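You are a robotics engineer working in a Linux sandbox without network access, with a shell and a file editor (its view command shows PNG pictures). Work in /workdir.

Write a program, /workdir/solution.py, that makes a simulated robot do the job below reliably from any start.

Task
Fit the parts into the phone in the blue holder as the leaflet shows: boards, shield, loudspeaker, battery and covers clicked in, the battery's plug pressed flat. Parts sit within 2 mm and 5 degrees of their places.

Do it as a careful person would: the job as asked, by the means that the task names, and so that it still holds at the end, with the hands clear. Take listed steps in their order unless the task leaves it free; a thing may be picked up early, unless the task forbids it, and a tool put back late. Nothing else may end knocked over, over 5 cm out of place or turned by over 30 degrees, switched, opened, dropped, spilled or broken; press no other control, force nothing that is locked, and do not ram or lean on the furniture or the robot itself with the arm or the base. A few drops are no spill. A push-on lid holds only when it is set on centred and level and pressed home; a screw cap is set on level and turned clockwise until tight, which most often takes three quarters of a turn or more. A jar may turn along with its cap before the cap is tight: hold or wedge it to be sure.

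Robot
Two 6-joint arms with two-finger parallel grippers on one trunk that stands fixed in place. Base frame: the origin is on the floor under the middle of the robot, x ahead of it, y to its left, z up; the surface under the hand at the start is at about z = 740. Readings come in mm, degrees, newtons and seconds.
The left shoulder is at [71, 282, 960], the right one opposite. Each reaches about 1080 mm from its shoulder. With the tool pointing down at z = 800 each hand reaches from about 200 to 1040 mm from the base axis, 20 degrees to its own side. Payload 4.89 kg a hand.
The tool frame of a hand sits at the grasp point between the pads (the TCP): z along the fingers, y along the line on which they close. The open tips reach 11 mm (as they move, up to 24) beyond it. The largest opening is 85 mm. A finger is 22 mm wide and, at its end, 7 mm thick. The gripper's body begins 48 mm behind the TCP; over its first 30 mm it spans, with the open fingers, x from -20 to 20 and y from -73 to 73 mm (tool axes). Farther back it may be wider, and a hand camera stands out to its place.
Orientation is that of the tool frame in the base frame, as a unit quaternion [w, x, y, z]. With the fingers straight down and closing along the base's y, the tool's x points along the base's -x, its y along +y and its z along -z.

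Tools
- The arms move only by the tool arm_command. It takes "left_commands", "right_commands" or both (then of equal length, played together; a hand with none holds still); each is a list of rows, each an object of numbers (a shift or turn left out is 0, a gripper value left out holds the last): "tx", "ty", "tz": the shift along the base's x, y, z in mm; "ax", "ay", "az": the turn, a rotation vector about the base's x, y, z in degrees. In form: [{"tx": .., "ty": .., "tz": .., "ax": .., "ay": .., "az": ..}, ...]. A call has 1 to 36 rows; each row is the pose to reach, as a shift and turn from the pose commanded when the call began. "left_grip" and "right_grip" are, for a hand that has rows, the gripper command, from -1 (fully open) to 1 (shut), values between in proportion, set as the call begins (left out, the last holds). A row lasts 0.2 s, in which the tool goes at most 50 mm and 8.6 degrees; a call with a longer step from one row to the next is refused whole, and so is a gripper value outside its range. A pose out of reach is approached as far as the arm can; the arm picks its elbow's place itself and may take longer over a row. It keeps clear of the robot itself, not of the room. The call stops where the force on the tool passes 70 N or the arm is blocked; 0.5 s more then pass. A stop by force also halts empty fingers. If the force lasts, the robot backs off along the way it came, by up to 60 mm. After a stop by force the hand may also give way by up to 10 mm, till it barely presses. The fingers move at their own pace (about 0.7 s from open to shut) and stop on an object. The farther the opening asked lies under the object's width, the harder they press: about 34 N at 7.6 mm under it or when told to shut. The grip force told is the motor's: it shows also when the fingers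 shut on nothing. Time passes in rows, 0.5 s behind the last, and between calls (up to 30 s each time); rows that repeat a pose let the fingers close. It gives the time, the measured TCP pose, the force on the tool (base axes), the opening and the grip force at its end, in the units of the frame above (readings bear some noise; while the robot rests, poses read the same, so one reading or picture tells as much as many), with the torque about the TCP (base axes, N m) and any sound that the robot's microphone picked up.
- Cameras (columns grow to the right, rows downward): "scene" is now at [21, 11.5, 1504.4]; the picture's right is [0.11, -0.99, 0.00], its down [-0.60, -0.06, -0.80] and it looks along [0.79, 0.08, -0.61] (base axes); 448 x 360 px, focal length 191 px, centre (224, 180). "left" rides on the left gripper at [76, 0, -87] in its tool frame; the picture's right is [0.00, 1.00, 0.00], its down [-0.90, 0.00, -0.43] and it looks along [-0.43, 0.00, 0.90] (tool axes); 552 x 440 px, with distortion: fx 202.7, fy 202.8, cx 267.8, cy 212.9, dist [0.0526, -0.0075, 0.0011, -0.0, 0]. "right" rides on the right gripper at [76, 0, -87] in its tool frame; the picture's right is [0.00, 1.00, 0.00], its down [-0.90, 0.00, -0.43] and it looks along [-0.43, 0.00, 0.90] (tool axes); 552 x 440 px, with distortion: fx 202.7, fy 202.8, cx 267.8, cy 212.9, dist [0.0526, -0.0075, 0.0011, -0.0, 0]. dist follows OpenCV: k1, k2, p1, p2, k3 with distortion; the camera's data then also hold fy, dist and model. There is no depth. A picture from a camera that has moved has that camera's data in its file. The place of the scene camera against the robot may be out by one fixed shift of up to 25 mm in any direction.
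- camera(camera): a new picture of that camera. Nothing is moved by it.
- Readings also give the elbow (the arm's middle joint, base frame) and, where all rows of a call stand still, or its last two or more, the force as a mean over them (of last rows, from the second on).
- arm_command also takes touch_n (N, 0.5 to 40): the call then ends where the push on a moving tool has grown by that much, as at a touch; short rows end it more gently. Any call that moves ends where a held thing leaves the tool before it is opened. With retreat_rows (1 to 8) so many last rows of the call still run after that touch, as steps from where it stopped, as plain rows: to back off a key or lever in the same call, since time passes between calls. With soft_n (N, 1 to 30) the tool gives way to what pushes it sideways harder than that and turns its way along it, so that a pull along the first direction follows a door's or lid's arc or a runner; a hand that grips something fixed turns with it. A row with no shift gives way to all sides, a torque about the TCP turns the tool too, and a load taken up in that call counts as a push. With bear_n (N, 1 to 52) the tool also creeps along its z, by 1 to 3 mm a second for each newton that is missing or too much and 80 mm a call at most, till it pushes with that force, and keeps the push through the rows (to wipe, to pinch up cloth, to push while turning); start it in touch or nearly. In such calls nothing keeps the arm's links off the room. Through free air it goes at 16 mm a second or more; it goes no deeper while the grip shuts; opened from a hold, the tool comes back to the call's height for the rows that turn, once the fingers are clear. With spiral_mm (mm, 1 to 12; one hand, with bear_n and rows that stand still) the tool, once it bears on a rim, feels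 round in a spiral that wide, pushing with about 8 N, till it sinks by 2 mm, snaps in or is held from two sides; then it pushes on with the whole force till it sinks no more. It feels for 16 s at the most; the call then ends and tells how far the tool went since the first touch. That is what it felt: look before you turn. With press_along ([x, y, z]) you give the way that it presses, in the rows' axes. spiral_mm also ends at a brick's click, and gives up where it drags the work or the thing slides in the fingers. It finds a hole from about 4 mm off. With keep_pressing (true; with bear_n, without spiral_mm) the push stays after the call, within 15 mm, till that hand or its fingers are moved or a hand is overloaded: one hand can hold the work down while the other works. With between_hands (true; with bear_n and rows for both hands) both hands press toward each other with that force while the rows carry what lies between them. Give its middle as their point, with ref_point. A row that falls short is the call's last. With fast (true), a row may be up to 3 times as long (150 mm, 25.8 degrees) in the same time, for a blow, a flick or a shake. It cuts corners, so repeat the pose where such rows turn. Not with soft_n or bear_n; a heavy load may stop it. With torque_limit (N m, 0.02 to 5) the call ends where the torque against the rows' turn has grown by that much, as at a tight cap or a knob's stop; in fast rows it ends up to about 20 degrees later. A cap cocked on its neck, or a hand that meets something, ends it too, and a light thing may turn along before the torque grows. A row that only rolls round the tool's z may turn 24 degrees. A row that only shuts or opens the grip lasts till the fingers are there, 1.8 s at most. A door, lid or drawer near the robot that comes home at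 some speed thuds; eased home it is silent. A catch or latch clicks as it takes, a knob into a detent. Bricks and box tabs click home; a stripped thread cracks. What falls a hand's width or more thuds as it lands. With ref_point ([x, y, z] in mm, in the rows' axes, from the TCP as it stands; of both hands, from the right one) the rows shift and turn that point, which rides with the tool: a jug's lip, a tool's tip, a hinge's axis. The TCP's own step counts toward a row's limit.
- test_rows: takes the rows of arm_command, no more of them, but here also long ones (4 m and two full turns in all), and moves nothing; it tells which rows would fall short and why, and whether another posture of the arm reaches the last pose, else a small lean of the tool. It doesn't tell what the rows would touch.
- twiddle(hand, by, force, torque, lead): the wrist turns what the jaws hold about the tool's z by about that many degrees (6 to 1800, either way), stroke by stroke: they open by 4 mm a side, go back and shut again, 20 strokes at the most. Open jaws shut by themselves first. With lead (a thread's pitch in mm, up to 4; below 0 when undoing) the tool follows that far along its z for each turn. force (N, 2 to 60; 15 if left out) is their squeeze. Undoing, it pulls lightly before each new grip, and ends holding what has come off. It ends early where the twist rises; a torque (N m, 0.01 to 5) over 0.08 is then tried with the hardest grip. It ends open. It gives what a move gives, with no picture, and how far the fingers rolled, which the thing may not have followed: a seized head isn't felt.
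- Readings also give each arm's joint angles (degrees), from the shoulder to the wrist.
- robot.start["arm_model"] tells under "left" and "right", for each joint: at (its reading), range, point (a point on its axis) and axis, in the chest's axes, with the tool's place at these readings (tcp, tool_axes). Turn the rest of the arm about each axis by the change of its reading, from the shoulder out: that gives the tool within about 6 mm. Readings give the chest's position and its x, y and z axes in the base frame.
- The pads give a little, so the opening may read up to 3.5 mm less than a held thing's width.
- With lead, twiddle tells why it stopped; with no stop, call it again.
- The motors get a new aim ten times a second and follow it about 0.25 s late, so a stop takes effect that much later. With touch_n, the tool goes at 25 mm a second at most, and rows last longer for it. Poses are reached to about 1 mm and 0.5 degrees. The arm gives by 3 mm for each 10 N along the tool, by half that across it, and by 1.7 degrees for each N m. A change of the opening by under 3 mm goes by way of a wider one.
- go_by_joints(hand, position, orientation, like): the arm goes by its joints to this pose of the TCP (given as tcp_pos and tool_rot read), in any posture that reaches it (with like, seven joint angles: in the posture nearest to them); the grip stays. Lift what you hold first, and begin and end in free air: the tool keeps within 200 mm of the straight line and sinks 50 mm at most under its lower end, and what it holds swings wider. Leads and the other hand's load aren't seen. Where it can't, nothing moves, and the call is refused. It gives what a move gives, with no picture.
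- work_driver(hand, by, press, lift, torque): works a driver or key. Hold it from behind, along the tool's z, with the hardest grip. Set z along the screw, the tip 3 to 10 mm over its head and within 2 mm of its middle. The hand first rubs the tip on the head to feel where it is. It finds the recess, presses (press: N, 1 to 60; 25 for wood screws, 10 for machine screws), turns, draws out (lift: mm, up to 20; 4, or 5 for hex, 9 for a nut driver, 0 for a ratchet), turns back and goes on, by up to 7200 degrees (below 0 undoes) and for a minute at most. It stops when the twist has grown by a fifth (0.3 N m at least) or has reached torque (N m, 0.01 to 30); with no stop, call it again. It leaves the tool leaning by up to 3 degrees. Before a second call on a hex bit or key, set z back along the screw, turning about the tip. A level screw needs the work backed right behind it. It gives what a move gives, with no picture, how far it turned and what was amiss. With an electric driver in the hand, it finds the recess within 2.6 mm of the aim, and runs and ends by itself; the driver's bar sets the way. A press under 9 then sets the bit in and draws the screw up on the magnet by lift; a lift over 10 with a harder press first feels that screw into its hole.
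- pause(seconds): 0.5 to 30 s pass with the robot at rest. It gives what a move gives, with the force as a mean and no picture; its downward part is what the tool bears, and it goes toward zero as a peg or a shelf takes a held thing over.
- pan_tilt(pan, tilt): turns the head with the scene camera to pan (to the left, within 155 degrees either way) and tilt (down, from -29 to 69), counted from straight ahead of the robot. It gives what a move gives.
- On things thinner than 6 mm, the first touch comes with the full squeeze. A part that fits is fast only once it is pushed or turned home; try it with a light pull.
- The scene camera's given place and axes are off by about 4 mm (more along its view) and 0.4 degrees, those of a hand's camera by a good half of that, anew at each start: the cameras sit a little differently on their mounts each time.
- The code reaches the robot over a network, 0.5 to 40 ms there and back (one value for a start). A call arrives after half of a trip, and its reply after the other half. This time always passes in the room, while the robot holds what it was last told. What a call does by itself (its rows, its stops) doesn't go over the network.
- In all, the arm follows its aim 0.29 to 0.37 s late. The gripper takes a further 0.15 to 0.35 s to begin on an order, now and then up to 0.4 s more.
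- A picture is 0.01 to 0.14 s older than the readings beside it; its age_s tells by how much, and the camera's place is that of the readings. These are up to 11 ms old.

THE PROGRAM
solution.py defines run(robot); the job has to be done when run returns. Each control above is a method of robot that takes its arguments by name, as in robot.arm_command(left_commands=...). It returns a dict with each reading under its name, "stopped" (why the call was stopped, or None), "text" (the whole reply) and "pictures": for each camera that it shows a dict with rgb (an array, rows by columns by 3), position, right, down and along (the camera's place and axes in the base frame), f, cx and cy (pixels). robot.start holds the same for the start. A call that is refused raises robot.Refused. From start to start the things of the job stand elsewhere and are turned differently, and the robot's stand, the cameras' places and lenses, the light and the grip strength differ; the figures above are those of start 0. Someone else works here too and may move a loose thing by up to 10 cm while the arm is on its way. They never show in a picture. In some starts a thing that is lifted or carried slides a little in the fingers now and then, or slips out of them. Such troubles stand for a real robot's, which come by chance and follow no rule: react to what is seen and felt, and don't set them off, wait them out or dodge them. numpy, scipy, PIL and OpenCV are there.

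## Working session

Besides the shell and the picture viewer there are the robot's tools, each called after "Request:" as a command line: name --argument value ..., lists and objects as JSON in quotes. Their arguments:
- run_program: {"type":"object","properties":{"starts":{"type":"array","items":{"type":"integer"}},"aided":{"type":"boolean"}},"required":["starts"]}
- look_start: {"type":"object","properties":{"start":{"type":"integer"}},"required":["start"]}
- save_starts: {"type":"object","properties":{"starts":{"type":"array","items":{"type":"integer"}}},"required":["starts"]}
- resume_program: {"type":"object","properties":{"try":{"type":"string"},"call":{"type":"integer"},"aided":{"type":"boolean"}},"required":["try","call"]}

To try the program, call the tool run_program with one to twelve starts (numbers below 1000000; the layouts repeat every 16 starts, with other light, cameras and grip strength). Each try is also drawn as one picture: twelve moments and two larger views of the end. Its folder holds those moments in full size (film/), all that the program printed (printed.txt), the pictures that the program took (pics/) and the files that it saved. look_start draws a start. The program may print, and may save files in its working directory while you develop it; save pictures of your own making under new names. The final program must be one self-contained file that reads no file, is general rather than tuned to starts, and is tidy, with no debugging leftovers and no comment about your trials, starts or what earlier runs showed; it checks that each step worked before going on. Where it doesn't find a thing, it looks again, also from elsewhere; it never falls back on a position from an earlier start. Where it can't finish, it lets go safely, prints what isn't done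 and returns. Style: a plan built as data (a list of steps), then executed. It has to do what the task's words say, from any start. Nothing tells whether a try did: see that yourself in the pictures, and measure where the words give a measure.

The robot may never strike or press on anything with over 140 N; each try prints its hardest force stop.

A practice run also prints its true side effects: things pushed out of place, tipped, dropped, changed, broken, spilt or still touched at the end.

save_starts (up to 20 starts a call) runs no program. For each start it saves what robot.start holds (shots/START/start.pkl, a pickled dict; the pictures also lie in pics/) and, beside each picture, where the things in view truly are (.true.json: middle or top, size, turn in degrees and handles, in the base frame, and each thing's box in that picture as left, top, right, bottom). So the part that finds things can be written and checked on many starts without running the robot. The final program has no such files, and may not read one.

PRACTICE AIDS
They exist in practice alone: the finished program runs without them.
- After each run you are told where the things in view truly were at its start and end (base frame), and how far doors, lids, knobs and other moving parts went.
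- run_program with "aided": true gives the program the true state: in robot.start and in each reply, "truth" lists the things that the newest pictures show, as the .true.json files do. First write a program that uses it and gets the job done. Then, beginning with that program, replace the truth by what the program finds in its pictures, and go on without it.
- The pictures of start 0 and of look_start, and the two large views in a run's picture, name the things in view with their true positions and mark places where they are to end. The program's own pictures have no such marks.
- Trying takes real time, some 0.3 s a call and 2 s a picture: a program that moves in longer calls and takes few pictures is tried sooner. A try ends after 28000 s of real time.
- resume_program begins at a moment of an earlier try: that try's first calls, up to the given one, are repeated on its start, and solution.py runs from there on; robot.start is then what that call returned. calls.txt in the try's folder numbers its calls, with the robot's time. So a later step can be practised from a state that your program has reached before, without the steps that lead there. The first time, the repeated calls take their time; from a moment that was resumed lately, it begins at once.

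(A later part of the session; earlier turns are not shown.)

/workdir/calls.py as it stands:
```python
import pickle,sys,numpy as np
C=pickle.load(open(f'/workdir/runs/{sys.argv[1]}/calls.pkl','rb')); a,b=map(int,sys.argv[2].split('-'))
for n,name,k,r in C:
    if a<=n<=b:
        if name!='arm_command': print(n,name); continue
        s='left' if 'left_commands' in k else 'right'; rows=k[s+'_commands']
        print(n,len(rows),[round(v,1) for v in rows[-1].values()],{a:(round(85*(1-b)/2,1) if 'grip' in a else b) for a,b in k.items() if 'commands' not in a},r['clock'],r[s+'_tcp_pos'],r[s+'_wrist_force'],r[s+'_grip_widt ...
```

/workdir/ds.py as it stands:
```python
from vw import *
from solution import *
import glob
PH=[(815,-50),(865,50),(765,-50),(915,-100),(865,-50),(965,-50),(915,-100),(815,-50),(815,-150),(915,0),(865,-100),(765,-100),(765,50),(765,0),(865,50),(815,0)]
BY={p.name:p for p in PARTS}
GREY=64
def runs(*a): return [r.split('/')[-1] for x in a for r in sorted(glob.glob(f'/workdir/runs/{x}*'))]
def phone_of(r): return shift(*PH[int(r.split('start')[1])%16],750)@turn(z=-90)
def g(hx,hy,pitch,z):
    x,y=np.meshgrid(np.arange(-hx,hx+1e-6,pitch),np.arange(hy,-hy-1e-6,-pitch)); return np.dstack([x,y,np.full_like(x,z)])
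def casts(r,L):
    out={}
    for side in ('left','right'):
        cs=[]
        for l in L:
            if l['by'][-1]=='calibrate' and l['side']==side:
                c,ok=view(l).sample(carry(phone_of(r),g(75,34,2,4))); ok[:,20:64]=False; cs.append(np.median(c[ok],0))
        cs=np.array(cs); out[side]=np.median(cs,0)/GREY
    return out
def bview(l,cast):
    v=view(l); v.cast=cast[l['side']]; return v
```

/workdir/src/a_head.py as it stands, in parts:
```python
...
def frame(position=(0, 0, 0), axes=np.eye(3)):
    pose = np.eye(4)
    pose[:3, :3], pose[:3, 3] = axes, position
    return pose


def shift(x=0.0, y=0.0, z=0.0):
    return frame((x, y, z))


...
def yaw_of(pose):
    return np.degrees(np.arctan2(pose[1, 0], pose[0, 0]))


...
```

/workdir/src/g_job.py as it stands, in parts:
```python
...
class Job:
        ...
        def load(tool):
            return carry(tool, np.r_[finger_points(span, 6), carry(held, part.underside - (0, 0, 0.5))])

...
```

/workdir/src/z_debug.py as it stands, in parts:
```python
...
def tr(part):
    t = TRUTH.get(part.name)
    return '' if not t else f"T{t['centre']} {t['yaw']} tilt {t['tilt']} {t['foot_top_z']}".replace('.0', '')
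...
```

Request:
run_program --starts '[16,17,19,20,23,27]' --aided true

```text
start 16: the program ran to its end; ended at 1799 s after 1103 calls; force stops 0; side effects: none; picture: runs/020_start16/film.png
truly, at the start (base frame, mm): main camera middle [699.0, 189.0, 755.0], turned -93.0 degrees; wide camera middle [768.0, 240.0, 755.0], turned -107.0 degrees; front camera middle [690.0, 131.0, 754.0], turned -95.0 degrees; earpiece middle [709.0, 250.0, 754.0], turned -104.0 degrees; main board middle [759.0, 183.0, 754.0], turned -96.0 degrees; copper shield can middle [749.0, 122.0, 752.0], turned -103.0 degrees; charging board middle [870.0, -320.0, 754.0], turned -98.0 degrees; loudspeaker box middle [883.0, -267.0, 754.0], turned -109.0 degrees; yellow-edged phone battery middle [777.0, -280.0, 754.0], turned -101.0 degrees; main board cover middle [834.0, 197.0, 752.0], turned -102.0 degrees; white antenna cover middle [857.0, -377.0, 752.0], turned -99.0 degrees; knurled ring nut middle [670.0, 365.0, 747.0], turned -90.0 degrees; steel heater tube middle [745.0, 355.0, 789.0], turned -90.0 degrees; new heater middle [805.0, 355.0, 782.0], turned -90.0 degrees; heater stand middle [805.0, 355.0, 753.0], turned -90.0 degrees; small parts board middle [770.0, 177.0, 746.0], turned -99.0 degrees
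truly, at the end (base frame, mm): main camera middle [737.0, 21.0, 743.0], turned -89.0 degrees; wide camera middle [789.0, 1.0, 756.0], turned -90.0 degrees; front camera middle [787.0, 17.0, 755.0], turned 5.0 degrees; earpiece middle [818.0, 26.0, 755.0], turned -90.0 degrees; main board middle [823.0, 3.0, 755.0], turned -90.0 degrees; copper shield can middle [824.0, 7.0, 757.0], turned -91.0 degrees; charging board middle [820.0, -116.0, 755.0], turned -90.0 degrees; loudspeaker box middle [793.0, -116.0, 756.0], turned -90.0 degrees; yellow-edged phone battery middle [815.0, -59.0, 755.0], turned -90.0 degrees; main board cover middle [821.0, 57.0, 751.0], turned -101.0 degrees; white antenna cover middle [827.0, -116.0, 757.0], turned -91.0 degrees; knurled ring nut middle [670.0, 365.0, 747.0], turned -90.0 degrees; steel heater tube middle [745.0, 355.0, 789.0], turned -90.0 degrees; heater stand middle [805.0, 355.0, 753.0], turned -90.0 degrees; battery parts board middle [826.0, -310.0, 746.0], turned -103.0 degrees; purple cloth middle [835.0, -628.0, 761.0], its own corners [[761.0, -582.0, 747.0], [826.0, -646.0, 740.0], [792.0, -677.0, 758.0], [861.0, -537.0, 742.0]], 24% lying open
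truly, parts that move: battery ribbon plug turns from 0 (shut) to 70 (open) degrees: 45 at the start, -2 to 45 on the way, -1.8 at the end

start 17: the program ran to its end; ended at 1302 s after 848 calls; force stops 0; side effects: none; picture: runs/020_start17/film.png
truly, at the start (base frame, mm): main camera middle [735.0, 256.0, 755.0], turned -79.0 degrees; wide camera middle [789.0, 324.0, 755.0], turned -93.0 degrees; earpiece middle [729.0, 318.0, 754.0], turned -90.0 degrees; main board middle [795.0, 266.0, 754.0], turned -82.0 degrees; copper shield can middle [801.0, 204.0, 752.0], turned -89.0 degrees; charging board middle [822.0, -160.0, 754.0], turned -92.0 degrees; loudspeaker box middle [828.0, -106.0, 754.0], turned -103.0 degrees; yellow-edged phone battery middle [724.0, -131.0, 754.0], turned -95.0 degrees; main board cover middle [864.0, 299.0, 752.0], turned -88.0 degrees; white antenna cover middle [815.0, -218.0, 752.0], turned -93.0 degrees; knurled ring nut middle [720.0, 465.0, 747.0], turned -90.0 degrees; steel heater tube middle [795.0, 455.0, 789.0], turned -90.0 degrees; small parts board middle [807.0, 263.0, 746.0], turned -85.0 degrees; battery parts board middle [777.0, -155.0, 746.0], turned -97.0 degrees; new heater middle [855.0, 455.0, 782.0], turned -90.0 degrees; heater stand middle [855.0, 455.0, 753.0], turned -90.0 degrees
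truly, at the end (base frame, mm): main camera middle [839.0, 119.0, 756.0], turned -92.0 degrees; wide camera middle [839.0, 101.0, 756.0], turned -90.0 degrees; charging board middle [870.0, -17.0, 755.0], turned -90.0 degrees; loudspeaker box middle [843.0, -17.0, 756.0], turned -89.0 degrees; yellow-edged phone battery middle [865.0, 40.0, 755.0], turned -90.0 degrees; main board cover middle [873.0, 106.0, 757.0], turned -90.0 degrees; white antenna cover middle [877.0, -17.0, 757.0], turned -89.0 degrees; knurled ring nut middle [720.0, 465.0, 747.0], turned -90.0 degrees; steel heater tube middle [795.0, 455.0, 789.0], turned -90.0 degrees; heater stand middle [855.0, 455.0, 753.0], turned -90.0 degrees; small parts board middle [807.0, 263.0, 746.0], turned -85.0 degrees; purple cloth middle [885.0, -528.0, 761.0], its own corners [[811.0, -482.0, 747.0], [876.0, -546.0, 740.0], [842.0, -577.0, 758.0], [911.0, -437.0, 742.0]], 24% lying open; battery parts board middle [777.0, -155.0, 746.0], turned -97.0 degrees
truly, parts that move: battery ribbon plug turns from 0 (shut) to 70 (open) degrees: 45 at the start, -2 to 45 on the way, -2 at the end

start 19: the program ran to its end; ended at 3876 s after 2365 calls; force stops 0; side effects: none; picture: runs/020_start19/film.png
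truly, at the start (base frame, mm): main camera middle [753.0, 135.0, 755.0], turned -83.0 degrees; wide camera middle [812.0, 198.0, 755.0], turned -97.0 degrees; earpiece middle [752.0, 196.0, 754.0], turned -94.0 degrees; main board middle [813.0, 140.0, 754.0], turned -86.0 degrees; copper shield can middle [815.0, 78.0, 752.0], turned -93.0 degrees; charging board middle [971.0, -359.0, 754.0], turned -85.0 degrees; loudspeaker box middle [971.0, -304.0, 754.0], turned -96.0 degrees; yellow-edged phone battery middle [871.0, -340.0, 754.0], turned -88.0 degrees; main board cover middle [885.0, 168.0, 752.0], turned -92.0 degrees; white antenna cover middle [970.0, -417.0, 752.0], turned -86.0 degrees; knurled ring nut middle [770.0, 315.0, 747.0], turned -90.0 degrees; steel heater tube middle [845.0, 305.0, 789.0], turned -90.0 degrees; small parts board middle [825.0, 136.0, 746.0], turned -89.0 degrees
truly, at the end (base frame, mm): main camera middle [889.0, -30.0, 756.0], turned -90.0 degrees; wide camera middle [785.0, 70.0, 750.0], turned -93.0 degrees; charging board middle [920.0, -166.0, 755.0], turned -89.0 degrees; loudspeaker box middle [893.0, -166.0, 756.0], turned -90.0 degrees; yellow-edged phone battery middle [915.0, -109.0, 755.0], turned -90.0 degrees; main board cover middle [923.0, -43.0, 757.0], turned -88.0 degrees; white antenna cover middle [927.0, -166.0, 757.0], turned -88.0 degrees; knurled ring nut middle [770.0, 315.0, 747.0], turned -90.0 degrees; steel heater tube middle [845.0, 305.0, 789.0], turned -90.0 degrees
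truly, parts that move: battery ribbon plug turns from 0 (shut) to 70 (open) degrees: 45 at the start, -2 to 45 on the way, 2 at the end

start 20: the program ran to its end; ended at 2868 s after 1841 calls; force stops 0; side effects: none; picture: runs/020_start20/film.png
truly, at the start (base frame, mm): main camera middle [729.0, 196.0, 755.0], turned -92.0 degrees; wide camera middle [796.0, 249.0, 755.0], turned -106.0 degrees; earpiece middle [737.0, 257.0, 754.0], turned -103.0 degrees; main board middle [789.0, 191.0, 754.0], turned -95.0 degrees; copper shield can middle [780.0, 130.0, 752.0], turned -102.0 degrees; charging board middle [906.0, -270.0, 754.0], turned -78.0 degrees; loudspeaker box middle [899.0, -215.0, 754.0], turned -89.0 degrees; yellow-edged phone battery middle [804.0, -265.0, 754.0], turned -81.0 degrees; main board cover middle [863.0, 207.0, 752.0], turned -101.0 degrees; white antenna cover middle [913.0, -327.0, 752.0], turned -79.0 degrees; knurled ring nut middle [720.0, 365.0, 747.0], turned -90.0 degrees; battery parts board middle [861.0, -276.0, 746.0], turned -83.0 degrees; steel heater tube middle [795.0, 355.0, 789.0], turned -90.0 degrees; empty phone frame middle [865.0, -50.0, 754.0], turned -90.0 degrees
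truly, at the end (base frame, mm): main camera middle [839.0, 20.0, 756.0], turned -90.0 degrees; wide camera middle [839.0, 1.0, 756.0], turned -90.0 degrees; main board middle [873.0, 3.0, 755.0], turned -90.0 degrees; charging board middle [870.0, -116.0, 755.0], turned -90.0 degrees; loudspeaker box middle [843.0, -116.0, 756.0], turned -90.0 degrees; yellow-edged phone battery middle [865.0, -59.0, 759.0], turned -89.0 degrees; main board cover middle [873.0, 7.0, 757.0], turned -89.0 degrees; white antenna cover middle [877.0, -116.0, 757.0], turned -90.0 degrees; knurled ring nut middle [720.0, 365.0, 747.0], turned -90.0 degrees; steel heater tube middle [795.0, 355.0, 789.0], turned -90.0 degrees; new heater middle [855.0, 355.0, 782.0], turned -90.0 degrees; heater stand middle [855.0, 355.0, 753.0], turned -90.0 degrees; battery parts board middle [861.0, -276.0, 746.0], turned -83.0 degrees; burnt heater middle [915.0, 355.0, 782.0], turned -90.0 degrees; small parts board middle [800.0, 186.0, 746.0], turned -98.0 degrees
truly, parts that move: battery ribbon plug turns from 0 (shut) to 70 (open) degrees: 45 at the start, -2 to 45 on the way, -1 at the end

start 23: the program ran to its end; ended at 2645 s after 1686 calls; force stops 0; side effects: none; picture: runs/020_start23/film.png
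truly, at the start (base frame, mm): main camera middle [666.0, 171.0, 755.0], turned -69.0 degrees; wide camera middle [708.0, 246.0, 755.0], turned -83.0 degrees; front camera middle [681.0, 115.0, 754.0], turned -71.0 degrees; earpiece middle [650.0, 231.0, 754.0], turned -80.0 degrees; vibration motor middle [807.0, 156.0, 754.0], turned -75.0 degrees; main board middle [723.0, 190.0, 754.0], turned -72.0 degrees; copper shield can middle [739.0, 130.0, 752.0], turned -79.0 degrees; charging board middle [809.0, -263.0, 754.0], turned -91.0 degrees; loudspeaker box middle [815.0, -208.0, 754.0], turned -102.0 degrees; yellow-edged phone battery middle [711.0, -234.0, 754.0], turned -94.0 degrees; main board cover middle [786.0, 234.0, 752.0], turned -78.0 degrees; white antenna cover middle [803.0, -320.0, 752.0], turned -92.0 degrees; battery ribbon plug middle [723.0, -187.0, 761.0], turned to 45.0 degrees (shut 0.0, open 70.0); battery parts board middle [764.0, -258.0, 746.0], turned -96.0 degrees; steel heater tube middle [745.0, 355.0, 789.0], turned -90.0 degrees; new heater middle [805.0, 355.0, 782.0], turned -90.0 degrees
truly, at the end (base frame, mm): main camera middle [790.0, 20.0, 756.0], turned -90.0 degrees; wide camera middle [790.0, 0.0, 756.0], turned -90.0 degrees; vibration motor middle [780.0, 105.0, 745.0], turned -99.0 degrees; charging board middle [820.0, -116.0, 755.0], turned -89.0 degrees; loudspeaker box middle [793.0, -116.0, 756.0], turned -90.0 degrees; yellow-edged phone battery middle [815.0, -59.0, 755.0], turned -90.0 degrees; main board cover middle [823.0, 7.0, 757.0], turned -91.0 degrees; white antenna cover middle [827.0, -116.0, 757.0], turned -90.0 degrees; knurled ring nut middle [670.0, 365.0, 747.0], turned -90.0 degrees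; steel heater tube middle [745.0, 355.0, 789.0], turned -90.0 degrees; new heater middle [805.0, 355.0, 782.0], turned -90.0 degrees; heater stand middle [805.0, 355.0, 753.0], turned -90.0 degrees; battery parts board middle [764.0, -258.0, 746.0], turned -96.0 degrees; burnt heater middle [865.0, 355.0, 782.0], turned -90.0 degrees; small parts board middle [735.0, 189.0, 746.0], turned -75.0 degrees; purple cloth middle [835.0, -628.0, 761.0], its own corners [[761.0, -582.0, 747.0], [826.0, -646.0, 740.0], [792.0, -677.0, 758.0], [861.0, -537.0, 742.0]], 24% lying open
truly, parts that move: battery ribbon plug turns from 0 (shut) to 70 (open) degrees: 45 at the start, -2 to 45 on the way, -2 at the end

start 27: the program ran to its end; ended at 1800 s after 1088 calls; force stops 0; side effects: none; picture: runs/020_start27/film.png
truly, at the start (base frame, mm): main camera middle [660.0, 156.0, 755.0], turned -90.0 degrees; wide camera middle [726.0, 212.0, 755.0], turned -104.0 degrees; front camera middle [654.0, 99.0, 754.0], turned -92.0 degrees; earpiece middle [666.0, 218.0, 754.0], turned -101.0 degrees; vibration motor middle [786.0, 93.0, 754.0], turned -96.0 degrees; main board middle [720.0, 154.0, 754.0], turned -93.0 degrees; copper shield can middle [714.0, 93.0, 752.0], turned -100.0 degrees; charging board middle [772.0, -348.0, 754.0], turned -65.0 degrees; loudspeaker box middle [753.0, -296.0, 754.0], turned -76.0 degrees; yellow-edged phone battery middle [672.0, -365.0, 754.0], turned -68.0 degrees; main board cover middle [794.0, 173.0, 752.0], turned -99.0 degrees; white antenna cover middle [792.0, -402.0, 752.0], turned -66.0 degrees; empty phone frame middle [765.0, -100.0, 754.0], turned -90.0 degrees; battery parts board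 middle [730.0, -363.0, 746.0], turned -70.0 degrees; steel heater tube middle [695.0, 305.0, 789.0], turned -90.0 degrees; knurled ring nut middle [620.0, 315.0, 747.0], turned -90.0 degrees
truly, at the end (base frame, mm): main camera middle [739.0, -30.0, 756.0], turned -90.0 degrees; wide camera middle [739.0, -50.0, 756.0], turned 180.0 degrees; earpiece middle [734.0, 26.0, 743.0], turned -53.0 degrees; charging board middle [770.0, -166.0, 755.0], turned -90.0 degrees; loudspeaker box middle [743.0, -166.0, 756.0], turned -90.0 degrees; yellow-edged phone battery middle [765.0, -109.0, 755.0], turned -90.0 degrees; main board cover middle [773.0, -43.0, 757.0], turned -90.0 degrees; white antenna cover middle [777.0, -166.0, 757.0], turned -89.0 degrees; knurled ring nut middle [620.0, 315.0, 747.0], turned -90.0 degrees; steel heater tube middle [695.0, 305.0, 789.0], turned -90.0 degrees; battery parts board middle [730.0, -363.0, 746.0], turned -70.0 degrees; new heater middle [755.0, 305.0, 782.0], turned -90.0 degrees; heater stand middle [755.0, 305.0, 753.0], turned -90.0 degrees; burnt heater middle [815.0, 305.0, 782.0], turned -90.0 degrees; red scrap tray middle [765.0, 625.0, 754.0], turned -87.0 degrees; purple cloth middle [785.0, -678.0, 761.0], its own corners [[711.0, -632.0, 747.0], [776.0, -696.0, 740.0], [742.0, -727.0, 758.0], [811.0, -587.0, 742.0]], 24% lying open
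truly, parts that move: battery ribbon plug turns from 0 (shut) to 70 (open) degrees: 45 at the start, -2 to 45 on the way, 0.4 at the end
```

```bash
cd /workdir && cat > sm.py <<'E'
import pickle,sys,glob,re,collections
tot=collections.Counter()
for r in sorted(sum((glob.glob(f'runs/{a}*') for a in sys.argv[1:]),[])):
    E=pickle.load(open(r+'/events.pkl','rb')); print('==',r); seq='';land=None;n0=None;dropped=False
    for e in E:
        k=e['kind']
        if k=='DROP': seq='';dropped=True;land=None;n0=e['n'];continue
        if dropped and land is None and k in('SEE','DONE'): land=e['truth']
        seq+={'SEE':'s','GRASP':'G','PUSH':'U','HELD':'h','PRESS':'P' if e.get('ok') else 'p','TURN':'T'}.get(k,'')
        if k=='DONE':
            t=e['truth']; seq=re.sub(r's{4,}',lambda m:f's{len(m[0])}',seq)
            tot[e['ok']]+=1
            if seq not in('sGhsP',) or not e['ok']: print(f"{n0}-{e['n']} {e['part'][:14]:14} land {land and land['centre']} t{land and land['tilt']} {seq} {'' if e['ok'] else 'FAILED t%s'%t['tilt']}".replace('.0',''))
            seq='';dropped=False
print(tot)
E
python3 sm.py 020; grep -a -c Traceback runs/020*/printed.txt
```

```text
== runs/020_start16
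68-148 front camera   land [785, 17, 756] t156 s11 FAILED t156
269-553 main camera    land [737, 21, 743] t180 s10UsUs17Us12 FAILED t180
731-782 charging board land [830, -166, 742] t0 sGsGhsP 
795-816 loudspeaker bo land [793, -116, 757] t0 sP 
961-1100 main board cov land [823, 55, 752] t29 sUsUsUsUsUsUsUsUsUsUsU FAILED t26
== runs/020_start17
73-116 front camera   land [801, 127, 742] t0 ssGhsP 
131-182 earpiece       land [761, 212, 747] t0 sGhsUsP 
365-429 copper shield  land [822, 168, 744] t18 sGhsUsUsP 
512-585 charging board land [790, -104, 747] t0 sGsGhsUsP 
782-846 main board cov land [873, 115, 759] t4 sUsUsUsP 
== runs/020_start19
69-144 front camera   land [766, -8, 742] t0 s5GhsP 
219-1048 wide camera    land [785, 72, 750] t90 s15GssGsGs91Gs19GsG FAILED t90
1183-1314 copper shield  land [818, 42, 745] t20 sUsUsUsGsUsUsGhsGhsP 
1330-1969 vibration moto land [846, -61, 742] t180 s18UsGsGsGs7GsGsGsGs20Gs21Ghs18P 
1985-2041 charging board land [818, -246, 742] t0 sGsGhsP 
2057-2113 loudspeaker bo land [940, -246, 742] t0 sGsGhsP 
2137-2216 white antenna  land [951, -257, 744] t15 sUsGsGsGhsP 
== runs/020_start20
75-139 front camera   land [821, 13, 757] t0 sUsGhssP 
342-400 main board     land [774, 48, 742] t0 sGsGhsP 
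479-1305 vibration moto land [842, -44, 755] t180 s15UsGsGs18Gs17GsGs16Gs15Gs16Gs17 FAILED t180
1321-1402 charging board land [901, -248, 747] t0 sGsGhsGhsP 
1562-1732 yellow-edged p land [782, -68, 742] t0 sGhspsUsUsUsUspsUspsU FAILED t3
1754-1839 main board cov land [865, 63, 749] t23 sGhsGsGhsP 
== runs/020_start23
314-382 main board     land [726, 152, 747] t0 sGsGsGhsP 
552-1238 vibration moto land [780, 106, 745] t62 s18Gs20Gs19GsGsGsGs18Gs18GsGssGsG FAILED t62
1255-1338 charging board land [819, -225, 754] t44 sUsUsUsGhsP 
1351-1417 loudspeaker bo land [805, -154, 750] t54 sUsUsGhsP 
1431-1514 white antenna  land [802, -308, 750] t21 sGsUsGhsUsP 
1529-1611 yellow-edged p land [712, -153, 746] t6 sGsGsGhsP 
== runs/020_start27
74-137 front camera   land [695, 71, 747] t0 sGhsUssP 
150-434 earpiece       land [734, 26, 743] t90 s22UsGs8UsUsUsUsUsUsUsUsU FAILED t90
447-516 wide camera    land [663, 134, 748] t0 s6GhsP 
586-641 main board     land [676, -19, 742] t0 sGsGhsP 
775-844 charging board land [772, -220, 742] t0 sGsGsGhsP 
Counter({True: 64, False: 8})
runs/020_start16/printed.txt:0
runs/020_start17/printed.txt:0
runs/020_start19/printed.txt:0
runs/020_start20/printed.txt:0
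runs/020_start23/printed.txt:0
runs/020_start27/printed.txt:0
```

```bash
cd /workdir && cat > pr.sh <<'E'
# usage: pr.sh RUN a b
awk -v a=$2 -v b=$3 '/^\[/{n=substr($1,2)+0} NF&&n>=a&&n<=b' runs/$1/printed.txt | cut -c1-${4:-165} | sed 's/  */ /g; s/grounded/g/; s/. Looking again.//'
E
sh pr.sh 020_start16 731 770; python3 calls.py 020_start16 745-756 | cut -c1-200; sh pr.sh 020_start23 314 370;  python3 calls.py 020_start23 328-353 | grep -v camera| cut -c1-200
```

```text
[731] DROP charging board row 7 of 14
The charging board: dropped
[747] SEE charging board 0.56 v2 [ 829.6 -166.2 740. ] -71.7 tilt 0 T[830, -166, 742] -71 tilt 0 [740, 744]
[747] GRASP charging board right lean 4 head -72 cost 2.9 g True span 26 home
 # 753 ['stopped in row 4 (right hand): the held thing left the tool']
The charging board: stopped in row 4 (right hand): the held thing left the tool
[759] SEE charging board 0.57 v2 [ 835. -164.8 740. ] -71.8 tilt 0 T[835, -165, 742] -71 tilt 0 [740, 744]
[759] GRASP charging board right lean 12 head -72 cost 3.3 g True span 26 home
[767] HELD charging board [-0.14 0. 0.03] w 26.1 F 10.4 T[835, -166, 765] -71 tilt 0 [763, 767]
[769] SUNK charging board -0.07 match 0.87
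745 camera
746 6 [0.0, -69.8, -5.1, -0.0, 0.0, 0.0] {'right_grip': 62.0} 1157.3 [832.1, -167.1, 799.2] [-0.4, 1.2, 0.1] 62.4 0.0  
747 camera
748 13 [-2.5, -0.0, -20.3, -2.5, -3.4, -71.6] {'right_grip': 32.0} 1161.2 [830.9, -166.6, 778.9] [-0.2, 0.3, 0.1] 32.2 0.0  
749 4 [-0.2, -0.0, -8.1, -0.0, -0.0, -0.0] {} 1162.6 [829.8, -166.7, 770.3] [0.2, 0.1, 0.5] 32.2 0.2  
750 13 [0.0, 0.0, -9.0, -0.0, -0.0, -0.0] {'touch_n': 2.0} 1165.4 [829.9, -166.9, 763.8] [0.1, 0.1, 0.1] 32.2 0.0 stopped in row 11 (right hand): the force on the tool changed by as mu 
751 1 [0.0, 0.0, -1.0, -0.0, -0.0, -0.0] {} 1166.2 [829.9, -166.9, 763.8] [-0.5, -0.7, 2.5] 32.2 0.1  
752 2 [0.0, 0.0, 0.0, -0.0, -0.0, -0.0] {'right_grip': 28.0} 1168.2 [829.9, -166.6, 764.1] [-0.2, -0.7, 3.0] 28.0 1.3  
753 4 [0.0, 0.0, 0.0, -0.0, -0.0, -0.0] {'right_grip': 21.8} 1169.9 [829.5, -166.8, 766.6] [-0.1, -0.6, 2.0] 22.0 0.1 stopped in row 4 (right hand): the held thing left the tool; the comma 
754 3 [0.0, 0.0, 10.0, 0.0, -0.0, -0.0] {} 1171.1 [830.4, -166.8, 776.9] [-0.1, -0.2, 0.0] 22.0 0.0  
755 3 [0.0, 0.0, 21.3, 0.0, -0.0, -0.0] {} 1172.3 [830.5, -166.8, 797.4] [-0.6, -0.5, -0.3] 22.0 0.0  
756 13 [3.1, 70.6, 5.6, 2.6, 3.7, 71.5] {'right_grip': 62.0} 1175.5 [833.2, -95.7, 802.7] [-0.7, -0.6, -0.2] 62.0 0.0  
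[314] DROP main board row 2 of 17
The main board: dropped
[330] SEE main board 0.52 v2 [725.8 152.6 745. ] -77.4 tilt 0 T[726, 152, 747] -77 tilt 0 [745, 748]
[330] GRASP main board left lean 0 head -77 cost 2.8 g True span 47 home
The main board: the fingers did not close on it
[344] SEE main board 0.51 v2 [726.3 152.6 745. ] -77.5 tilt 0 T[726, 152, 747] -77 tilt 0 [745, 748]
[344] GRASP main board left lean -10 head 13 cost 2.9 g True span 32 home
The main board: the fingers meet something on the way down
[354] SEE main board 0.52 v2 [726.1 152.9 745. ] -77.5 tilt 0 T[726, 153, 747] -77 tilt 0 [745, 748]
[354] GRASP main board left lean 10 head -77 cost 3.3 g True span 47 home
[363] HELD main board [-0.57 0. 0.1 ] w 46.5 F 17.9 T[728, 153, 764] -77 tilt 0 [762, 765]
[365] SUNK main board -0.20 match 1.22
329 7 [-0.0, 69.9, -5.5, -0.0, -0.0, -0.0] {'left_grip': 72.0} 483.9 [727.1, 151.7, 796.9] [0.9, 0.0, 0.0] 72.6 0.1  
331 1 [0.0, 0.0, 1.2, 0.0, 0.0, -0.0] {} 485.7 [727.2, 151.7, 798.9] [0.6, -0.3, 0.5] 72.6 0.1  
332 14 [-2.0, 0.8, -17.1, -0.0, 0.0, -77.4] {'left_grip': 53.0} 489.2 [725.2, 152.1, 780.2] [-0.3, -0.8, -0.2] 53.3 0.1  
333 4 [0.1, 0.1, -8.0, -0.0, -0.0, -0.0] {} 490.6 [726.2, 152.4, 772.5] [-0.4, -0.3, 0.0] 53.3 0.0  
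334 13 [0.0, 0.0, -9.0, 0.0, 0.0, -0.0] {'touch_n': 2.0} 494.0 [726.2, 153.2, 765.0] [-0.9, 0.1, 0.5] 53.3 0.1 stopped in row 13 (left hand): the force on the tool changed by as muc 
335 1 [0.0, 0.0, -1.0, 0.0, 0.0, -0.0] {} 494.8 [726.2, 153.2, 765.0] [1.0, 0.2, 1.8] 53.3 0.1  
336 2 [0.0, 0.0, 0.0, 0.0, 0.0, -0.0] {'left_grip': 49.0} 496.2 [726.2, 153.2, 766.0] [-1.3, 1.0, 4.2] 49.1 0.0  
337 4 [0.0, 0.0, 0.0, 0.0, 0.0, -0.0] {'left_grip': 42.1} 498.1 [725.9, 152.5, 769.2] [-1.6, -0.2, 9.9] 41.7 1.8  
338 4 [0.0, 0.0, 0.0, 0.0, 0.0, -0.0] {'left_grip': 53.0} 500.3 [726.1, 152.5, 768.4] [-0.1, -0.2, 0.1] 53.5 0.1  
339 3 [0.0, 0.0, 10.0, 0.0, 0.0, -0.0] {} 501.6 [725.8, 152.4, 773.2] [0.4, -0.2, -0.1] 53.5 0.1  
340 3 [0.0, 0.0, 23.1, 0.0, 0.0, -0.0] {} 502.8 [727.0, 153.6, 796.8] [0.1, 0.6, -0.5] 53.5 0.0  
341 14 [3.0, -70.0, 3.7, -0.0, -0.0, 77.4] {'left_grip': 72.0} 506.2 [729.2, 83.5, 801.2] [-0.1, 0.3, -0.7] 72.6 0.1  
343 6 [-0.1, 69.9, -5.1, 0.0, -0.0, 0.0] {'left_grip': 72.0} 508.1 [727.5, 153.2, 796.3] [-0.2, 0.4, -0.2] 72.6 0.1  
345 1 [0.0, 0.0, 1.3, 0.0, -0.0, 0.0] {} 509.9 [727.5, 153.2, 798.6] [-0.3, -1.0, -0.4] 72.6 0.0  
346 7 [-20.3, -4.1, -13.5, -1.1, 9.9, 12.5] {'left_grip': 38.0} 511.9 [708.1, 148.9, 783.1] [-0.7, -0.2, 0.7] 38.5 0.0  
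347 3 [0.0, -0.0, -7.9, -0.0, 0.0, 0.0] {} 513.2 [708.2, 147.8, 776.0] [-0.6, 0.2, 0.3] 38.5 0.0  
348 13 [0.0, 0.0, -9.0, 0.0, 0.0, -0.0] {'touch_n': 2.0} 514.7 [708.6, 148.2, 773.7] [0.2, -0.1, -0.3] 38.5 0.0 stopped in row 5 (left hand): the force on the tool changed by as much 
349 3 [0.0, 0.0, 10.0, 0.0, 0.0, -0.0] {} 516.0 [709.0, 149.4, 784.8] [-0.5, -0.2, 0.7] 38.5 0.0  
350 2 [0.0, 0.0, 15.0, 0.0, 0.0, -0.0] {} 517.0 [709.3, 149.0, 800.4] [-0.2, 1.3, -0.4] 38.5 0.1  
351 7 [21.0, -66.0, 2.1, 1.1, -10.0, -12.5] {'left_grip': 72.0} 519.0 [728.4, 84.2, 803.0] [-0.2, -0.4, -0.8] 72.4 0.0  
353 6 [0.1, 69.8, -5.3, 0.0, -0.0, -0.0] {'left_grip': 72.0} 520.9 [730.3, 155.9, 796.1] [0.9, 0.4, 0.0] 72.4 0.1  
```

```bash
cd /workdir && sh pr.sh 020_start20 1562 1732 | head -24; sh pr.sh 020_start16 961 1030; sh pr.sh 020_start19 1850 1969 | grep -v "SEE.* -0\.[0-9][0-9] v" | tail -8
```

```text
[1562] DROP yellow-edged p row 10 of 18
The yellow-edged phone battery: dropped
[1580] SEE yellow-edged p 0.53 v2 [781.9 -67.6 740. ] -91.2 tilt 0 T[782, -68, 742] -91 tilt 0 [740, 744]
[1580] GRASP yellow-edged p right lean 0 head -1 cost 0.8 g False span 84 home
[1588] HELD yellow-edged p [-0.89 0. -0. ] w 83.9 F 28.0 T[783, -67, 767] -91 tilt 0 [765, 769]
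[1590] SUNK yellow-edged p 0.05 match 1.36
[1606] SEE yellow-edged p 0.57 v2 off [-1.3 0.3 1.4 -1. 0. ] T[865, -59, 758] -90 tilt 3 [753, 762]
[1613] PRESS yellow-edged p False 
[1619] SEE yellow-edged p 0.56 v2 off [-0.5 1.3 1.8 0.5 4.1] T[865, -59, 758] -90 tilt 3 [753, 762]
[1619] PUSH yellow-edged p right lean 6 head -0 cost -0.6 g True way [-0. -4.5 0. ]
[1639] SEE yellow-edged p 0.59 v2 off [-1.6 0.7 1.4 -0.9 0. ] T[865, -59, 758] -90 tilt 3 [753, 762]
[1639] PUSH yellow-edged p right lean 6 head 90 cost -1.7 g True way [-0. -6. 0.]
[1651] SEE yellow-edged p 0.56 v2 off [-0.7 1.6 1.6 0.4 4.1] T[865, -59, 758] -90 tilt 3 [753, 762]
[1651] PUSH yellow-edged p right lean 18 head -0 cost -0.6 g True way [-0. -4.5 0. ]
[1670] SEE yellow-edged p 0.59 v2 off [-1.7 0.8 1.4 -0.7 0. ] T[865, -59, 758] -90 tilt 3 [753, 762]
[1670] PUSH yellow-edged p right lean 18 head 90 cost -1.6 g True way [-0. -6. 0.]
[1683] SEE yellow-edged p 0.60 v2 off [-1.4 0.8 1.4 -2. 0. ] T[865, -59, 758] -91 tilt 3 [753, 762]
[1690] PRESS yellow-edged p False 
[1696] SEE yellow-edged p 0.60 v2 off [-1.4 1. 1.4 -1.9 0. ] T[865, -59, 758] -91 tilt 3 [753, 762]
[1696] PUSH yellow-edged p right lean 12 head -0 cost -1.7 g True way [-0. -6. 0.]
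[1709] SEE yellow-edged p 0.57 v2 off [-1.1 1.4 1.7 -0.5 4.1] T[865, -58, 758] -91 tilt 3 [753, 762]
[1718] PRESS yellow-edged p False 
[1724] SEE yellow-edged p 0.57 v2 off [-1. 1.7 1.8 -0.4 4.2] T[866, -58, 758] -91 tilt 3 [753, 762]
[1724] PUSH yellow-edged p right lean 24 head -0 cost -1.1 g True way [-6. 0. 0.]
[961] DROP main board cov row 6 of 13
The main board cover: dropped
[978] SEE main board cov 0.46 v2 [823. 55. 752.3] -95.7 tilt 28 T[823, 55, 752] -96 tilt 29 [739, 765]
[978] PUSH main board cov left lean 12 head 84 cost 2.1 g False way [-7.46 0.75 0. ]
[989] SEE main board cov 0.46 v2 [819.6 56.2 752.2] -97.8 tilt 27 T[820, 56, 752] -98 tilt 28 [739, 764]
[989] PUSH main board cov left lean 0 head -8 cost 2.1 g True way [-7.43 1.02 0. ]
[1000] SEE main board cov 0.42 v2 [815.9 57.5 751.9] -101.6 tilt 25 T[816, 57, 751] -101 tilt 25 [739, 763]
[1000] PUSH main board cov left lean 0 head -12 cost 3.0 g False way [ 7.35 -1.51 0. ]
[1012] SEE main board cov 0.45 v2 [819.6 56.6 752.1] -100.2 tilt 25 T[820, 56, 751] -100 tilt 26 [739, 764]
[1012] PUSH main board cov left lean 0 head 80 cost 2.0 g True way [-7.38 1.33 0. ]
[1025] SEE main board cov 0.41 v2 [817. 57.2 751.9] -101.9 tilt 24 T[817, 57, 751] -102 tilt 25 [739, 763]
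[1025] PUSH main board cov left lean 0 head -12 cost 1.9 g True way [-7.34 1.54 0. ]
[1931] SEE vibration moto 0.12 v4 [867.9 181.7 752. ] -90.0 tilt 0 T[942, -165, 755] -101 tilt 180 [753, 757]
[1945] SEE vibration moto 0.08 v2 [867.4 181.8 752. ] -90.0 tilt 0 T[942, -165, 755] -101 tilt 180 [753, 757]
[1949] SEE vibration moto 0.11 v4 [867.7 181.8 752. ] -90.0 tilt 0 T[942, -165, 755] -101 tilt 180 [753, 757]
[1953] SEE vibration moto 0.13 v2 [889.8 -30.2 753.7] -90.6 tilt 8 T[942, -165, 755] -101 tilt 180 [753, 757]
[1957] SEE vibration moto 0.06 v4 [902.3 -35.9 755.8] -90.0 tilt 0 T[942, -165, 755] -101 tilt 180 [753, 757]
[1961] SEE vibration moto 0.08 v2 [867.8 -9. 756.5] -90.0 tilt 0 T[942, -165, 755] -101 tilt 180 [753, 757]
[1969] PRESS vibration moto True 
[1969] DONE vibration moto calls 655 T[942, -166, 755] -101 tilt 180 [753, 757]
```

```bash
cd /workdir && cat > d25.py <<'E'
import pickle,sys,glob,re
rows=[]
for r in sorted(sum((glob.glob(f'runs/{a}*') for a in sys.argv[1:]),[])):
    C={c[0]:c for c in pickle.load(open(r+'/calls.pkl','rb'))}
    Ls=[l for l in open(r+'/printed.txt',errors='ignore').read().split('\n') if l.strip() and not l.startswith('   #')]
    for i,l in enumerate(Ls):
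        if ' GRASP ' in l and ('grounded True' in l or 'HELD' not in Ls[i+1]):
            n=int(l[1:l.index(']')]); see=Ls[i-1]; m=re.search(r'T\[(.*?)\] \S+ tilt (\d+) \[(\d+)',see)
            if int(m[2])>55 or ' vibr' in l: continue
            side='left' if ' left ' in l else 'right'; tr=[]; k=n+1
            while k in C and 'touch_n' not in C[k][2]: k+=1
            z0=C[k][3][side+'_tcp_pos'][2]
            for q in range(k+1,k+4):
                d=C[q][3]
                if C[q][1]=='arm_command': tr.append(f"{d[side+'_tcp_pos'][2]-z0:.1f}/{d[side+'_wrist_force'][2]:.0f}N/{d[side+'_grip_width']}")
            rows.append((l.split('GRASP ')[1][:14],re.search(r'lean \S+ head \S+',l)[0],re.search(r'span \S+',l)[0],'t'+m[2],'z'+m[3],'OK' if 'HELD' in Ls[i+1] else 'FAIL '+Ls[i+1].split(': ')[-1][4:22],*tr,r[-2:],n))
for x in sorted(rows):
    if x[0][:5] in('charg','main ','coppe','white') and x[0][:6]!='main c' or x[5]!='OK': print(*x)
E
python3 d25.py 020
```

```text
charging board lean 0 head -0 span 22 t0 z740 FAIL held thing left th 0.0/2N/28.7 0.2/2N/24.2 2.6/7N/18.2 19 2001
charging board lean 0 head -1 span 22 t0 z745 FAIL fingers did not cl 0.0/2N/28.4 0.2/3N/24.7 2.3/7N/19.7 17 528
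charging board lean 0 head -81 span 26 t0 z740 FAIL fingers did not cl -0.1/2N/32.3 0.3/3N/28.1 2.4/7N/20.7 27 791
charging board lean 0 head -83 span 26 t0 z745 FAIL fingers did not cl 0.0/1N/31.7 0.3/3N/28.0 2.3/8N/23.2 20 1337
charging board lean 0 head -89 span 26 t0 z745 OK 0.0/-0N/32.2 0.4/2N/27.5 0.5/2N/26.2 20 1375
charging board lean 0 head 96 span 26 t0 z745 OK -0.1/1N/32.7 0.3/3N/28.6 0.5/4N/26.2 20 1350
charging board lean 0 head 99 span 26 t0 z740 FAIL fingers did not cl -0.1/4N/31.8 0.3/4N/26.9 2.5/6N/21.2 27 805
charging board lean 10 head -0 span 22 t0 z740 OK 0.1/2N/27.8 0.4/2N/24.0 0.5/4N/22.0 19 2015
charging board lean 10 head -2 span 22 t0 z745 OK -0.1/3N/28.5 0.1/3N/24.9 0.3/3N/21.9 17 542
charging board lean 12 head -72 span 26 t0 z740 OK 0.0/2N/31.9 0.4/2N/26.5 0.5/2N/26.1 16 759
charging board lean 4 head -72 span 26 t0 z740 FAIL held thing left th 0.0/2N/32.2 0.3/3N/28.0 2.8/2N/22.0 16 747
charging board lean 6 head -97 span 26 t0 z745 OK 0.0/2N/31.4 0.3/3N/27.5 0.4/2N/25.9 23 1306
charging board lean 8 head -81 span 26 t0 z740 OK -0.1/2N/32.0 0.3/4N/27.3 0.5/3N/26.0 27 818
copper shield  lean 0 head -75 span 25 t0 z745 OK 0.0/2N/30.7 0.4/3N/27.0 0.6/3N/24.9 23 487
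copper shield  lean 0 head 1 span 19.8 t0 z740 OK 0.0/3N/26.3 0.3/3N/20.4 0.3/3N/19.8 27 672
copper shield  lean 0 head 90 span 25 t18 z740 OK 0.0/2N/30.8 0.4/4N/26.4 0.5/4N/25.4 17 381
copper shield  lean 2 head -2 span 19.8 t1 z758 OK -0.1/2N/26.2 0.1/2N/21.8 0.3/3N/19.7 20 431
copper shield  lean 22 head 1 span 19.8 t0 z740 FAIL fingers did not cl -0.1/2N/25.6 0.1/4N/21.8 0.4/4N/16.1 19 1231
copper shield  lean 22 head 1 span 19.8 t0 z740 OK 0.0/1N/25.7 0.2/2N/21.6 0.3/3N/20.0 19 1291
copper shield  lean 24 head -3 span 19.8 t17 z753 OK -0.1/2N/25.9 -0.1/3N/22.1 0.4/4N/20.1 23 512
copper shield  lean 28 head 4 span 19.8 t17 z753 OK 0.0/2N/26.4 0.1/4N/21.5 0.2/3N/20.1 16 638
copper shield  lean 4 head -88 span 25 t0 z740 OK 0.0/3N/31.4 0.2/3N/27.4 0.5/2N/24.7 19 1268
loudspeaker bo lean 0 head -14 span 22 t0 z740 FAIL fingers meet somet 9.7/-0N/28.2 30.6/-0N/28.2 35.2/0N/62.4 19 2073
main board cov lean 0 head 83 span 51 t0 z745 OK 0.0/2N/57.1 0.9/5N/52.0 1.2/6N/50.9 27 1061
main board cov lean 2 head -0 span 44.4 t0 z740 FAIL fingers did not cl 0.0/2N/50.3 0.6/5N/46.6 3.2/11N/41.7 20 1797
main board cov lean 22 head -3 span 44.4 t5 z755 OK 0.0/1N/50.5 0.4/2N/46.3 0.9/3N/44.1 19 2332
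main board cov lean 5 head 1 span 44.4 t9 z744 OK 0.1/0N/49.8 0.7/3N/46.3 1.5/4N/44.2 23 1655
main board cov lean 8 head -0 span 44.4 t0 z740 OK -0.1/3N/50.9 0.7/5N/46.2 1.2/6N/44.0 20 1811
main board lef lean -10 head 13 span 32 t0 z745 FAIL fingers meet somet 11.1/1N/38.5 26.7/-0N/38.5 29.3/-1N/72.4 23 344
main board lef lean 0 head -0 span 32 t0 z740 FAIL fingers did not cl 0.0/2N/38.4 0.4/4N/32.5 2.8/9N/26.9 27 602
main board lef lean 0 head -77 span 47 t0 z745 FAIL fingers did not cl 0.0/2N/53.3 1.0/4N/49.1 4.2/10N/41.7 23 330
main board lef lean 10 head -0 span 32 t0 z740 OK 0.0/2N/38.3 0.4/4N/34.1 0.8/5N/32.0 27 616
main board lef lean 10 head -1 span 32 t0 z740 OK 0.0/4N/39.0 0.5/5N/33.8 0.7/4N/32.1 20 372
main board lef lean 10 head -77 span 47 t0 z745 OK -0.1/2N/53.7 0.8/5N/48.4 1.2/6N/46.5 23 354
main board lef lean 2 head -2 span 32 t0 z740 FAIL fingers did not cl 0.1/0N/38.5 0.5/1N/34.2 3.4/7N/28.1 20 358
main board lef lean 22 head -1 span 32 t0 z740 OK 0.0/2N/38.6 0.4/4N/34.4 0.6/4N/31.9 19 1136
white antenna  lean -2 head -99 span 43 t0 z740 FAIL fingers did not cl 0.0/3N/49.1 0.4/5N/45.1 3.1/7N/39.3 19 2178
white antenna  lean -21 head 84 span 43 t21 z744 FAIL fingers did not cl 0.0/3N/49.1 0.5/5N/45.2 2.3/9N/39.4 23 1447
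white antenna  lean -8 head 12 span 24 t0 z745 OK -0.1/2N/30.4 0.2/4N/26.0 0.4/5N/23.8 20 1496
white antenna  lean 0 head 3 span 24 t0 z745 OK 0.0/1N/30.4 0.2/4N/27.1 0.3/5N/24.2 16 846
white antenna  lean 10 head 81 span 43 t0 z740 OK 0.0/3N/49.6 0.6/4N/44.2 1.0/4N/42.9 19 2191
white antenna  lean 4 head 81 span 43 t0 z740 FAIL held thing left th -0.1/2N/49.5 0.9/4N/45.3 3.6/2N/38.0 19 2166
yellow-edged p lean 0 head -1 span 84 t6 z740 FAIL fingers did not cl -0.3/4N/85.3 0.9/6N/76.7 1.3/0N/85.2 23 1561
yellow-edged p lean 0 head 10 span 84 t0 z752 FAIL fingers did not cl 3.5/10N/77.3 4.0/-0N/85.5 8.9/-0N/85.5 20 1537
yellow-edged p lean 0 head 2 span 84 t0 z752 FAIL fingers did not cl -0.2/3N/76.9 -0.4/0N/85.5 8.9/1N/85.5 19 2221
yellow-edged p lean 1 head -1 span 84 t6 z740 FAIL fingers did not cl -0.1/2N/85.2 2.1/8N/77.9 2.7/0N/85.3 23 1546
```

```bash
cd /workdir && sh pr.sh 020_start20 1535 1561; python3 calls.py 020_start20 1538-1546 | cut -c1-150; sh pr.sh 020_start19 2219 2250; python3 calls.py 020_start19 2222-2229 | cut -c1-150; cat > d26.py <<'E'
from ds import *
# battery picks from the post: sideways miss at the bottom of the descent, relative to the seen pose
for r in runs(*sys.argv[1:]):
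    C={c[0]:c for c in pickle.load(open(f'runs/{r}/calls.pkl','rb'))}; E=pickle.load(open(f'runs/{r}/events.pkl','rb'))
    for i,e in enumerate(E):
        if e['kind']=='GRASP' and e['part'].startswith('yel') and abs(E[i-1]['pose'][2,3]-752)<.1:
            pose=E[i-1]['pose']; o=[]
            for k in range(e['n']+1,E[i+1]['n']):
                if 'touch_n' in C[k][2]:
                    for q in (k-1,k):
                        d=C[q][3]; w,x,y,z=d['right_tool_rot']; T=frame(d['right_tcp_pos'],Rotation.from_quat((x,y,z,w)).as_matrix())
                        s=inv(pose)@T@shift(11,0,10.9); o.append(f"{s[0,3]:.1f}")
                    o.append(f"z{s[2,3]:.1f} F{d['right_wrist_force'][2]} {'T' if d['stopped'] else ''} |")
            print(r,e['n'],E[i+1]['kind'],'yawerr %.1f'%(yaw_of(pose)-e['truth']['yaw']),(pose[:2,3]-e['truth']['centre'][:2]).round(1),*o)
E
python3 d26.py 018 020
```

```text
[1537] SEE yellow-edged p 0.51 v2 [ 803.8 -264.1 752. ] -80.4 tilt 0 T[804, -265, 754] -81 tilt 0 [752, 756]
[1537] GRASP yellow-edged p right lean 0 head 10 cost 0.8 g False span 84 home
The yellow-edged phone battery: the fingers did not close on it
[1550] SEE yellow-edged p 0.51 v2 [ 804.8 -267.1 752. ] -80.2 tilt 0 T[805, -268, 754] -80 tilt 0 [752, 756]
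[1550] GRASP yellow-edged p right lean 0 head 10 cost 1.6 g False span 84 home
[1561] HELD yellow-edged p [-0.23 0. -0. ] w 84.0 F 28.3 T[804, -266, 767] -81 tilt 1 [764, 770]
1538 1 [0.0, 0.0, 5.8, 0.0, 0.0, -0.0] {} 2359.2 [807.2, -262.7, 799.4] [-0.3, 0.7, 0.7] 85.1 0.1  
1539 6 [-13.2, -1.5, -19.5, 0.0, 0.0, 9.6] {'right_grip': 85.0} 2361.1 [795.8, -264.5, 777.3] [0.4, -0.1, -0.7] 85.1 0.0  
1540 3 [-0.2, -0.2, -8.0, 0.0, 0.0, 0.0] {} 2362.3 [794.7, -264.3, 769.4] [-0.4, -0.4, 0.2] 85.1 0.1  
1541 3 [-0.0, -0.3, 0.0, 0.0, 0.0, 0.0] {} 2363.6 [794.8, -265.3, 769.8] [-0.2, 0.7, 0.7] 85.1 0.0  
1542 9 [0.0, 0.0, -6.0, -0.0, -0.0, 0.0] {'touch_n': 2.0} 2366.1 [794.7, -265.5, 765.0] [-0.8, -0.2, 1.5] 85.1 0.8  
1543 4 [0.0, 0.0, 0.0, -0.0, -0.0, 0.0] {'right_grip': 76.0} 2368.0 [795.2, -264.8, 768.5] [-1.2, 1.1, 10.2] 77.3 6.1  
1544 4 [0.0, 0.0, 0.0, -0.0, -0.0, 0.0] {'right_grip': 85.0} 2370.7 [795.0, -264.5, 769.0] [0.2, -0.1, -0.3] 85.5 0.0  
1545 3 [0.0, 0.0, 10.0, -0.0, -0.0, 0.0] {} 2372.0 [795.1, -265.4, 773.9] [-0.3, 0.4, -0.2] 85.5 0.0  
1546 3 [0.0, 0.0, 23.5, -0.0, -0.0, 0.0] {} 2373.2 [794.3, -265.3, 795.9] [0.4, 0.2, -0.2] 85.5 0.0  
[2221] SEE yellow-edged p 0.46 v2 [ 871. -339.9 752. ] -87.6 tilt 0 T[871, -340, 754] -88 tilt 0 [752, 756]
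[2221] GRASP yellow-edged p right lean 0 head 2 cost 0.8 g False span 84 home
The yellow-edged phone battery: the fingers did not close on it
[2235] SEE yellow-edged p 0.48 v2 [ 871.8 -345.7 752. ] -88.6 tilt 0 T[872, -346, 754] -89 tilt 0 [752, 756]
[2235] GRASP yellow-edged p right lean 0 head 1 cost 1.6 g False span 84 home
[2244] HELD yellow-edged p [ 0.06 0. -0. ] w 84.1 F 28.2 T[872, -346, 766] -89 tilt 0 [763, 768]
[2245] DROP yellow-edged p row 8 of 20
The yellow-edged phone battery: dropped
2222 1 [0.0, 0.0, 6.0, 0.0, 0.0, 0.0] {} 3652.9 [874.7, -340.5, 798.2] [0.4, 0.2, 0.4] 85.2 0.1  
2223 5 [-12.1, -0.0, -19.5, -0.1, 0.0, 2.4] {'right_grip': 85.0} 3654.6 [862.9, -340.6, 777.7] [-0.5, -1.5, 0.6] 85.2 0.0  
2224 4 [-0.2, 0.1, -8.0, -0.0, 0.0, 0.0] {} 3656.1 [862.8, -340.6, 769.1] [-1.1, -0.8, -1.0] 85.2 0.1  
2225 3 [-0.2, 0.1, 0.1, -0.0, 0.0, 0.1] {} 3657.5 [862.6, -340.5, 769.5] [-0.7, 0.0, 0.2] 85.2 0.1  
2226 9 [0.0, 0.0, -6.0, 0.0, -0.0, 0.0] {'touch_n': 2.0} 3660.0 [862.1, -339.6, 764.7] [-0.2, 0.5, 1.9] 85.2 0.0  
2227 4 [0.0, 0.0, 0.0, 0.0, -0.0, 0.0] {'right_grip': 76.0} 3661.9 [862.2, -340.2, 764.5] [0.1, -0.9, 3.0] 76.9 2.0  
2228 4 [0.0, 0.0, 0.0, 0.0, -0.0, 0.0] {'right_grip': 85.0} 3663.9 [861.7, -339.6, 764.3] [-0.1, 0.4, 0.0] 85.5 0.1  
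2229 3 [0.0, 0.0, 10.0, 0.0, -0.0, 0.0] {} 3665.2 [862.9, -340.5, 773.6] [-0.6, 0.4, 0.7] 85.5 0.1  
018_start34 498 HELD yawerr 0.7 [-0.3  0.6] 0.0 -0.5 z0.7 F-0.1  |
018_start35 360 HELD yawerr 0.7 [-0.   0.1] 0.2 0.2 z1.1 F0.7  |
018_start37 367 HELD yawerr 0.5 [-0.2  0.4] 0.3 1.1 z1.0 F0.3  |
018_start40 376 HELD yawerr 0.3 [-0.2  0.1] 0.2 0.4 z1.2 F-0.8  |
018_start41 407 HELD yawerr 1.0 [-0.5  0.4] 0.2 0.1 z0.5 F0.4  |
018_start42 390 SEE yawerr 0.4 [1.2 0.2] 0.2 -0.6 z1.8 F1.5  |
018_start42 404 HELD yawerr 0.7 [-0.4  0. ] -0.2 -0.4 z4.9 F-0.5  |
018_start44 382 HELD yawerr 0.9 [0.  0.9] -0.1 0.2 z0.8 F-1.0  |
020_start19 2221 SEE yawerr 0.4 [0.  0.1] 0.3 -0.6 z1.8 F1.9  |
020_start19 2235 HELD yawerr 0.4 [-0.2  0.3] -0.3 0.0 z0.7 F0.1  |
020_start20 1537 SEE yawerr 0.6 [-0.2  0.9] -0.3 -0.1 z2.1 F1.5  |
020_start20 1550 HELD yawerr -0.2 [-0.2  0.9] 0.0 -0.7 z0.5 F0.0  |
020_start23 1519 HELD yawerr 0.7 [-0.7  0.7] -0.2 0.8 z1.3 F0.0  |
020_start27 962 HELD yawerr 0.4 [-0.4  0.2] 0.2 0.8 z1.1 F-0.4  |
```

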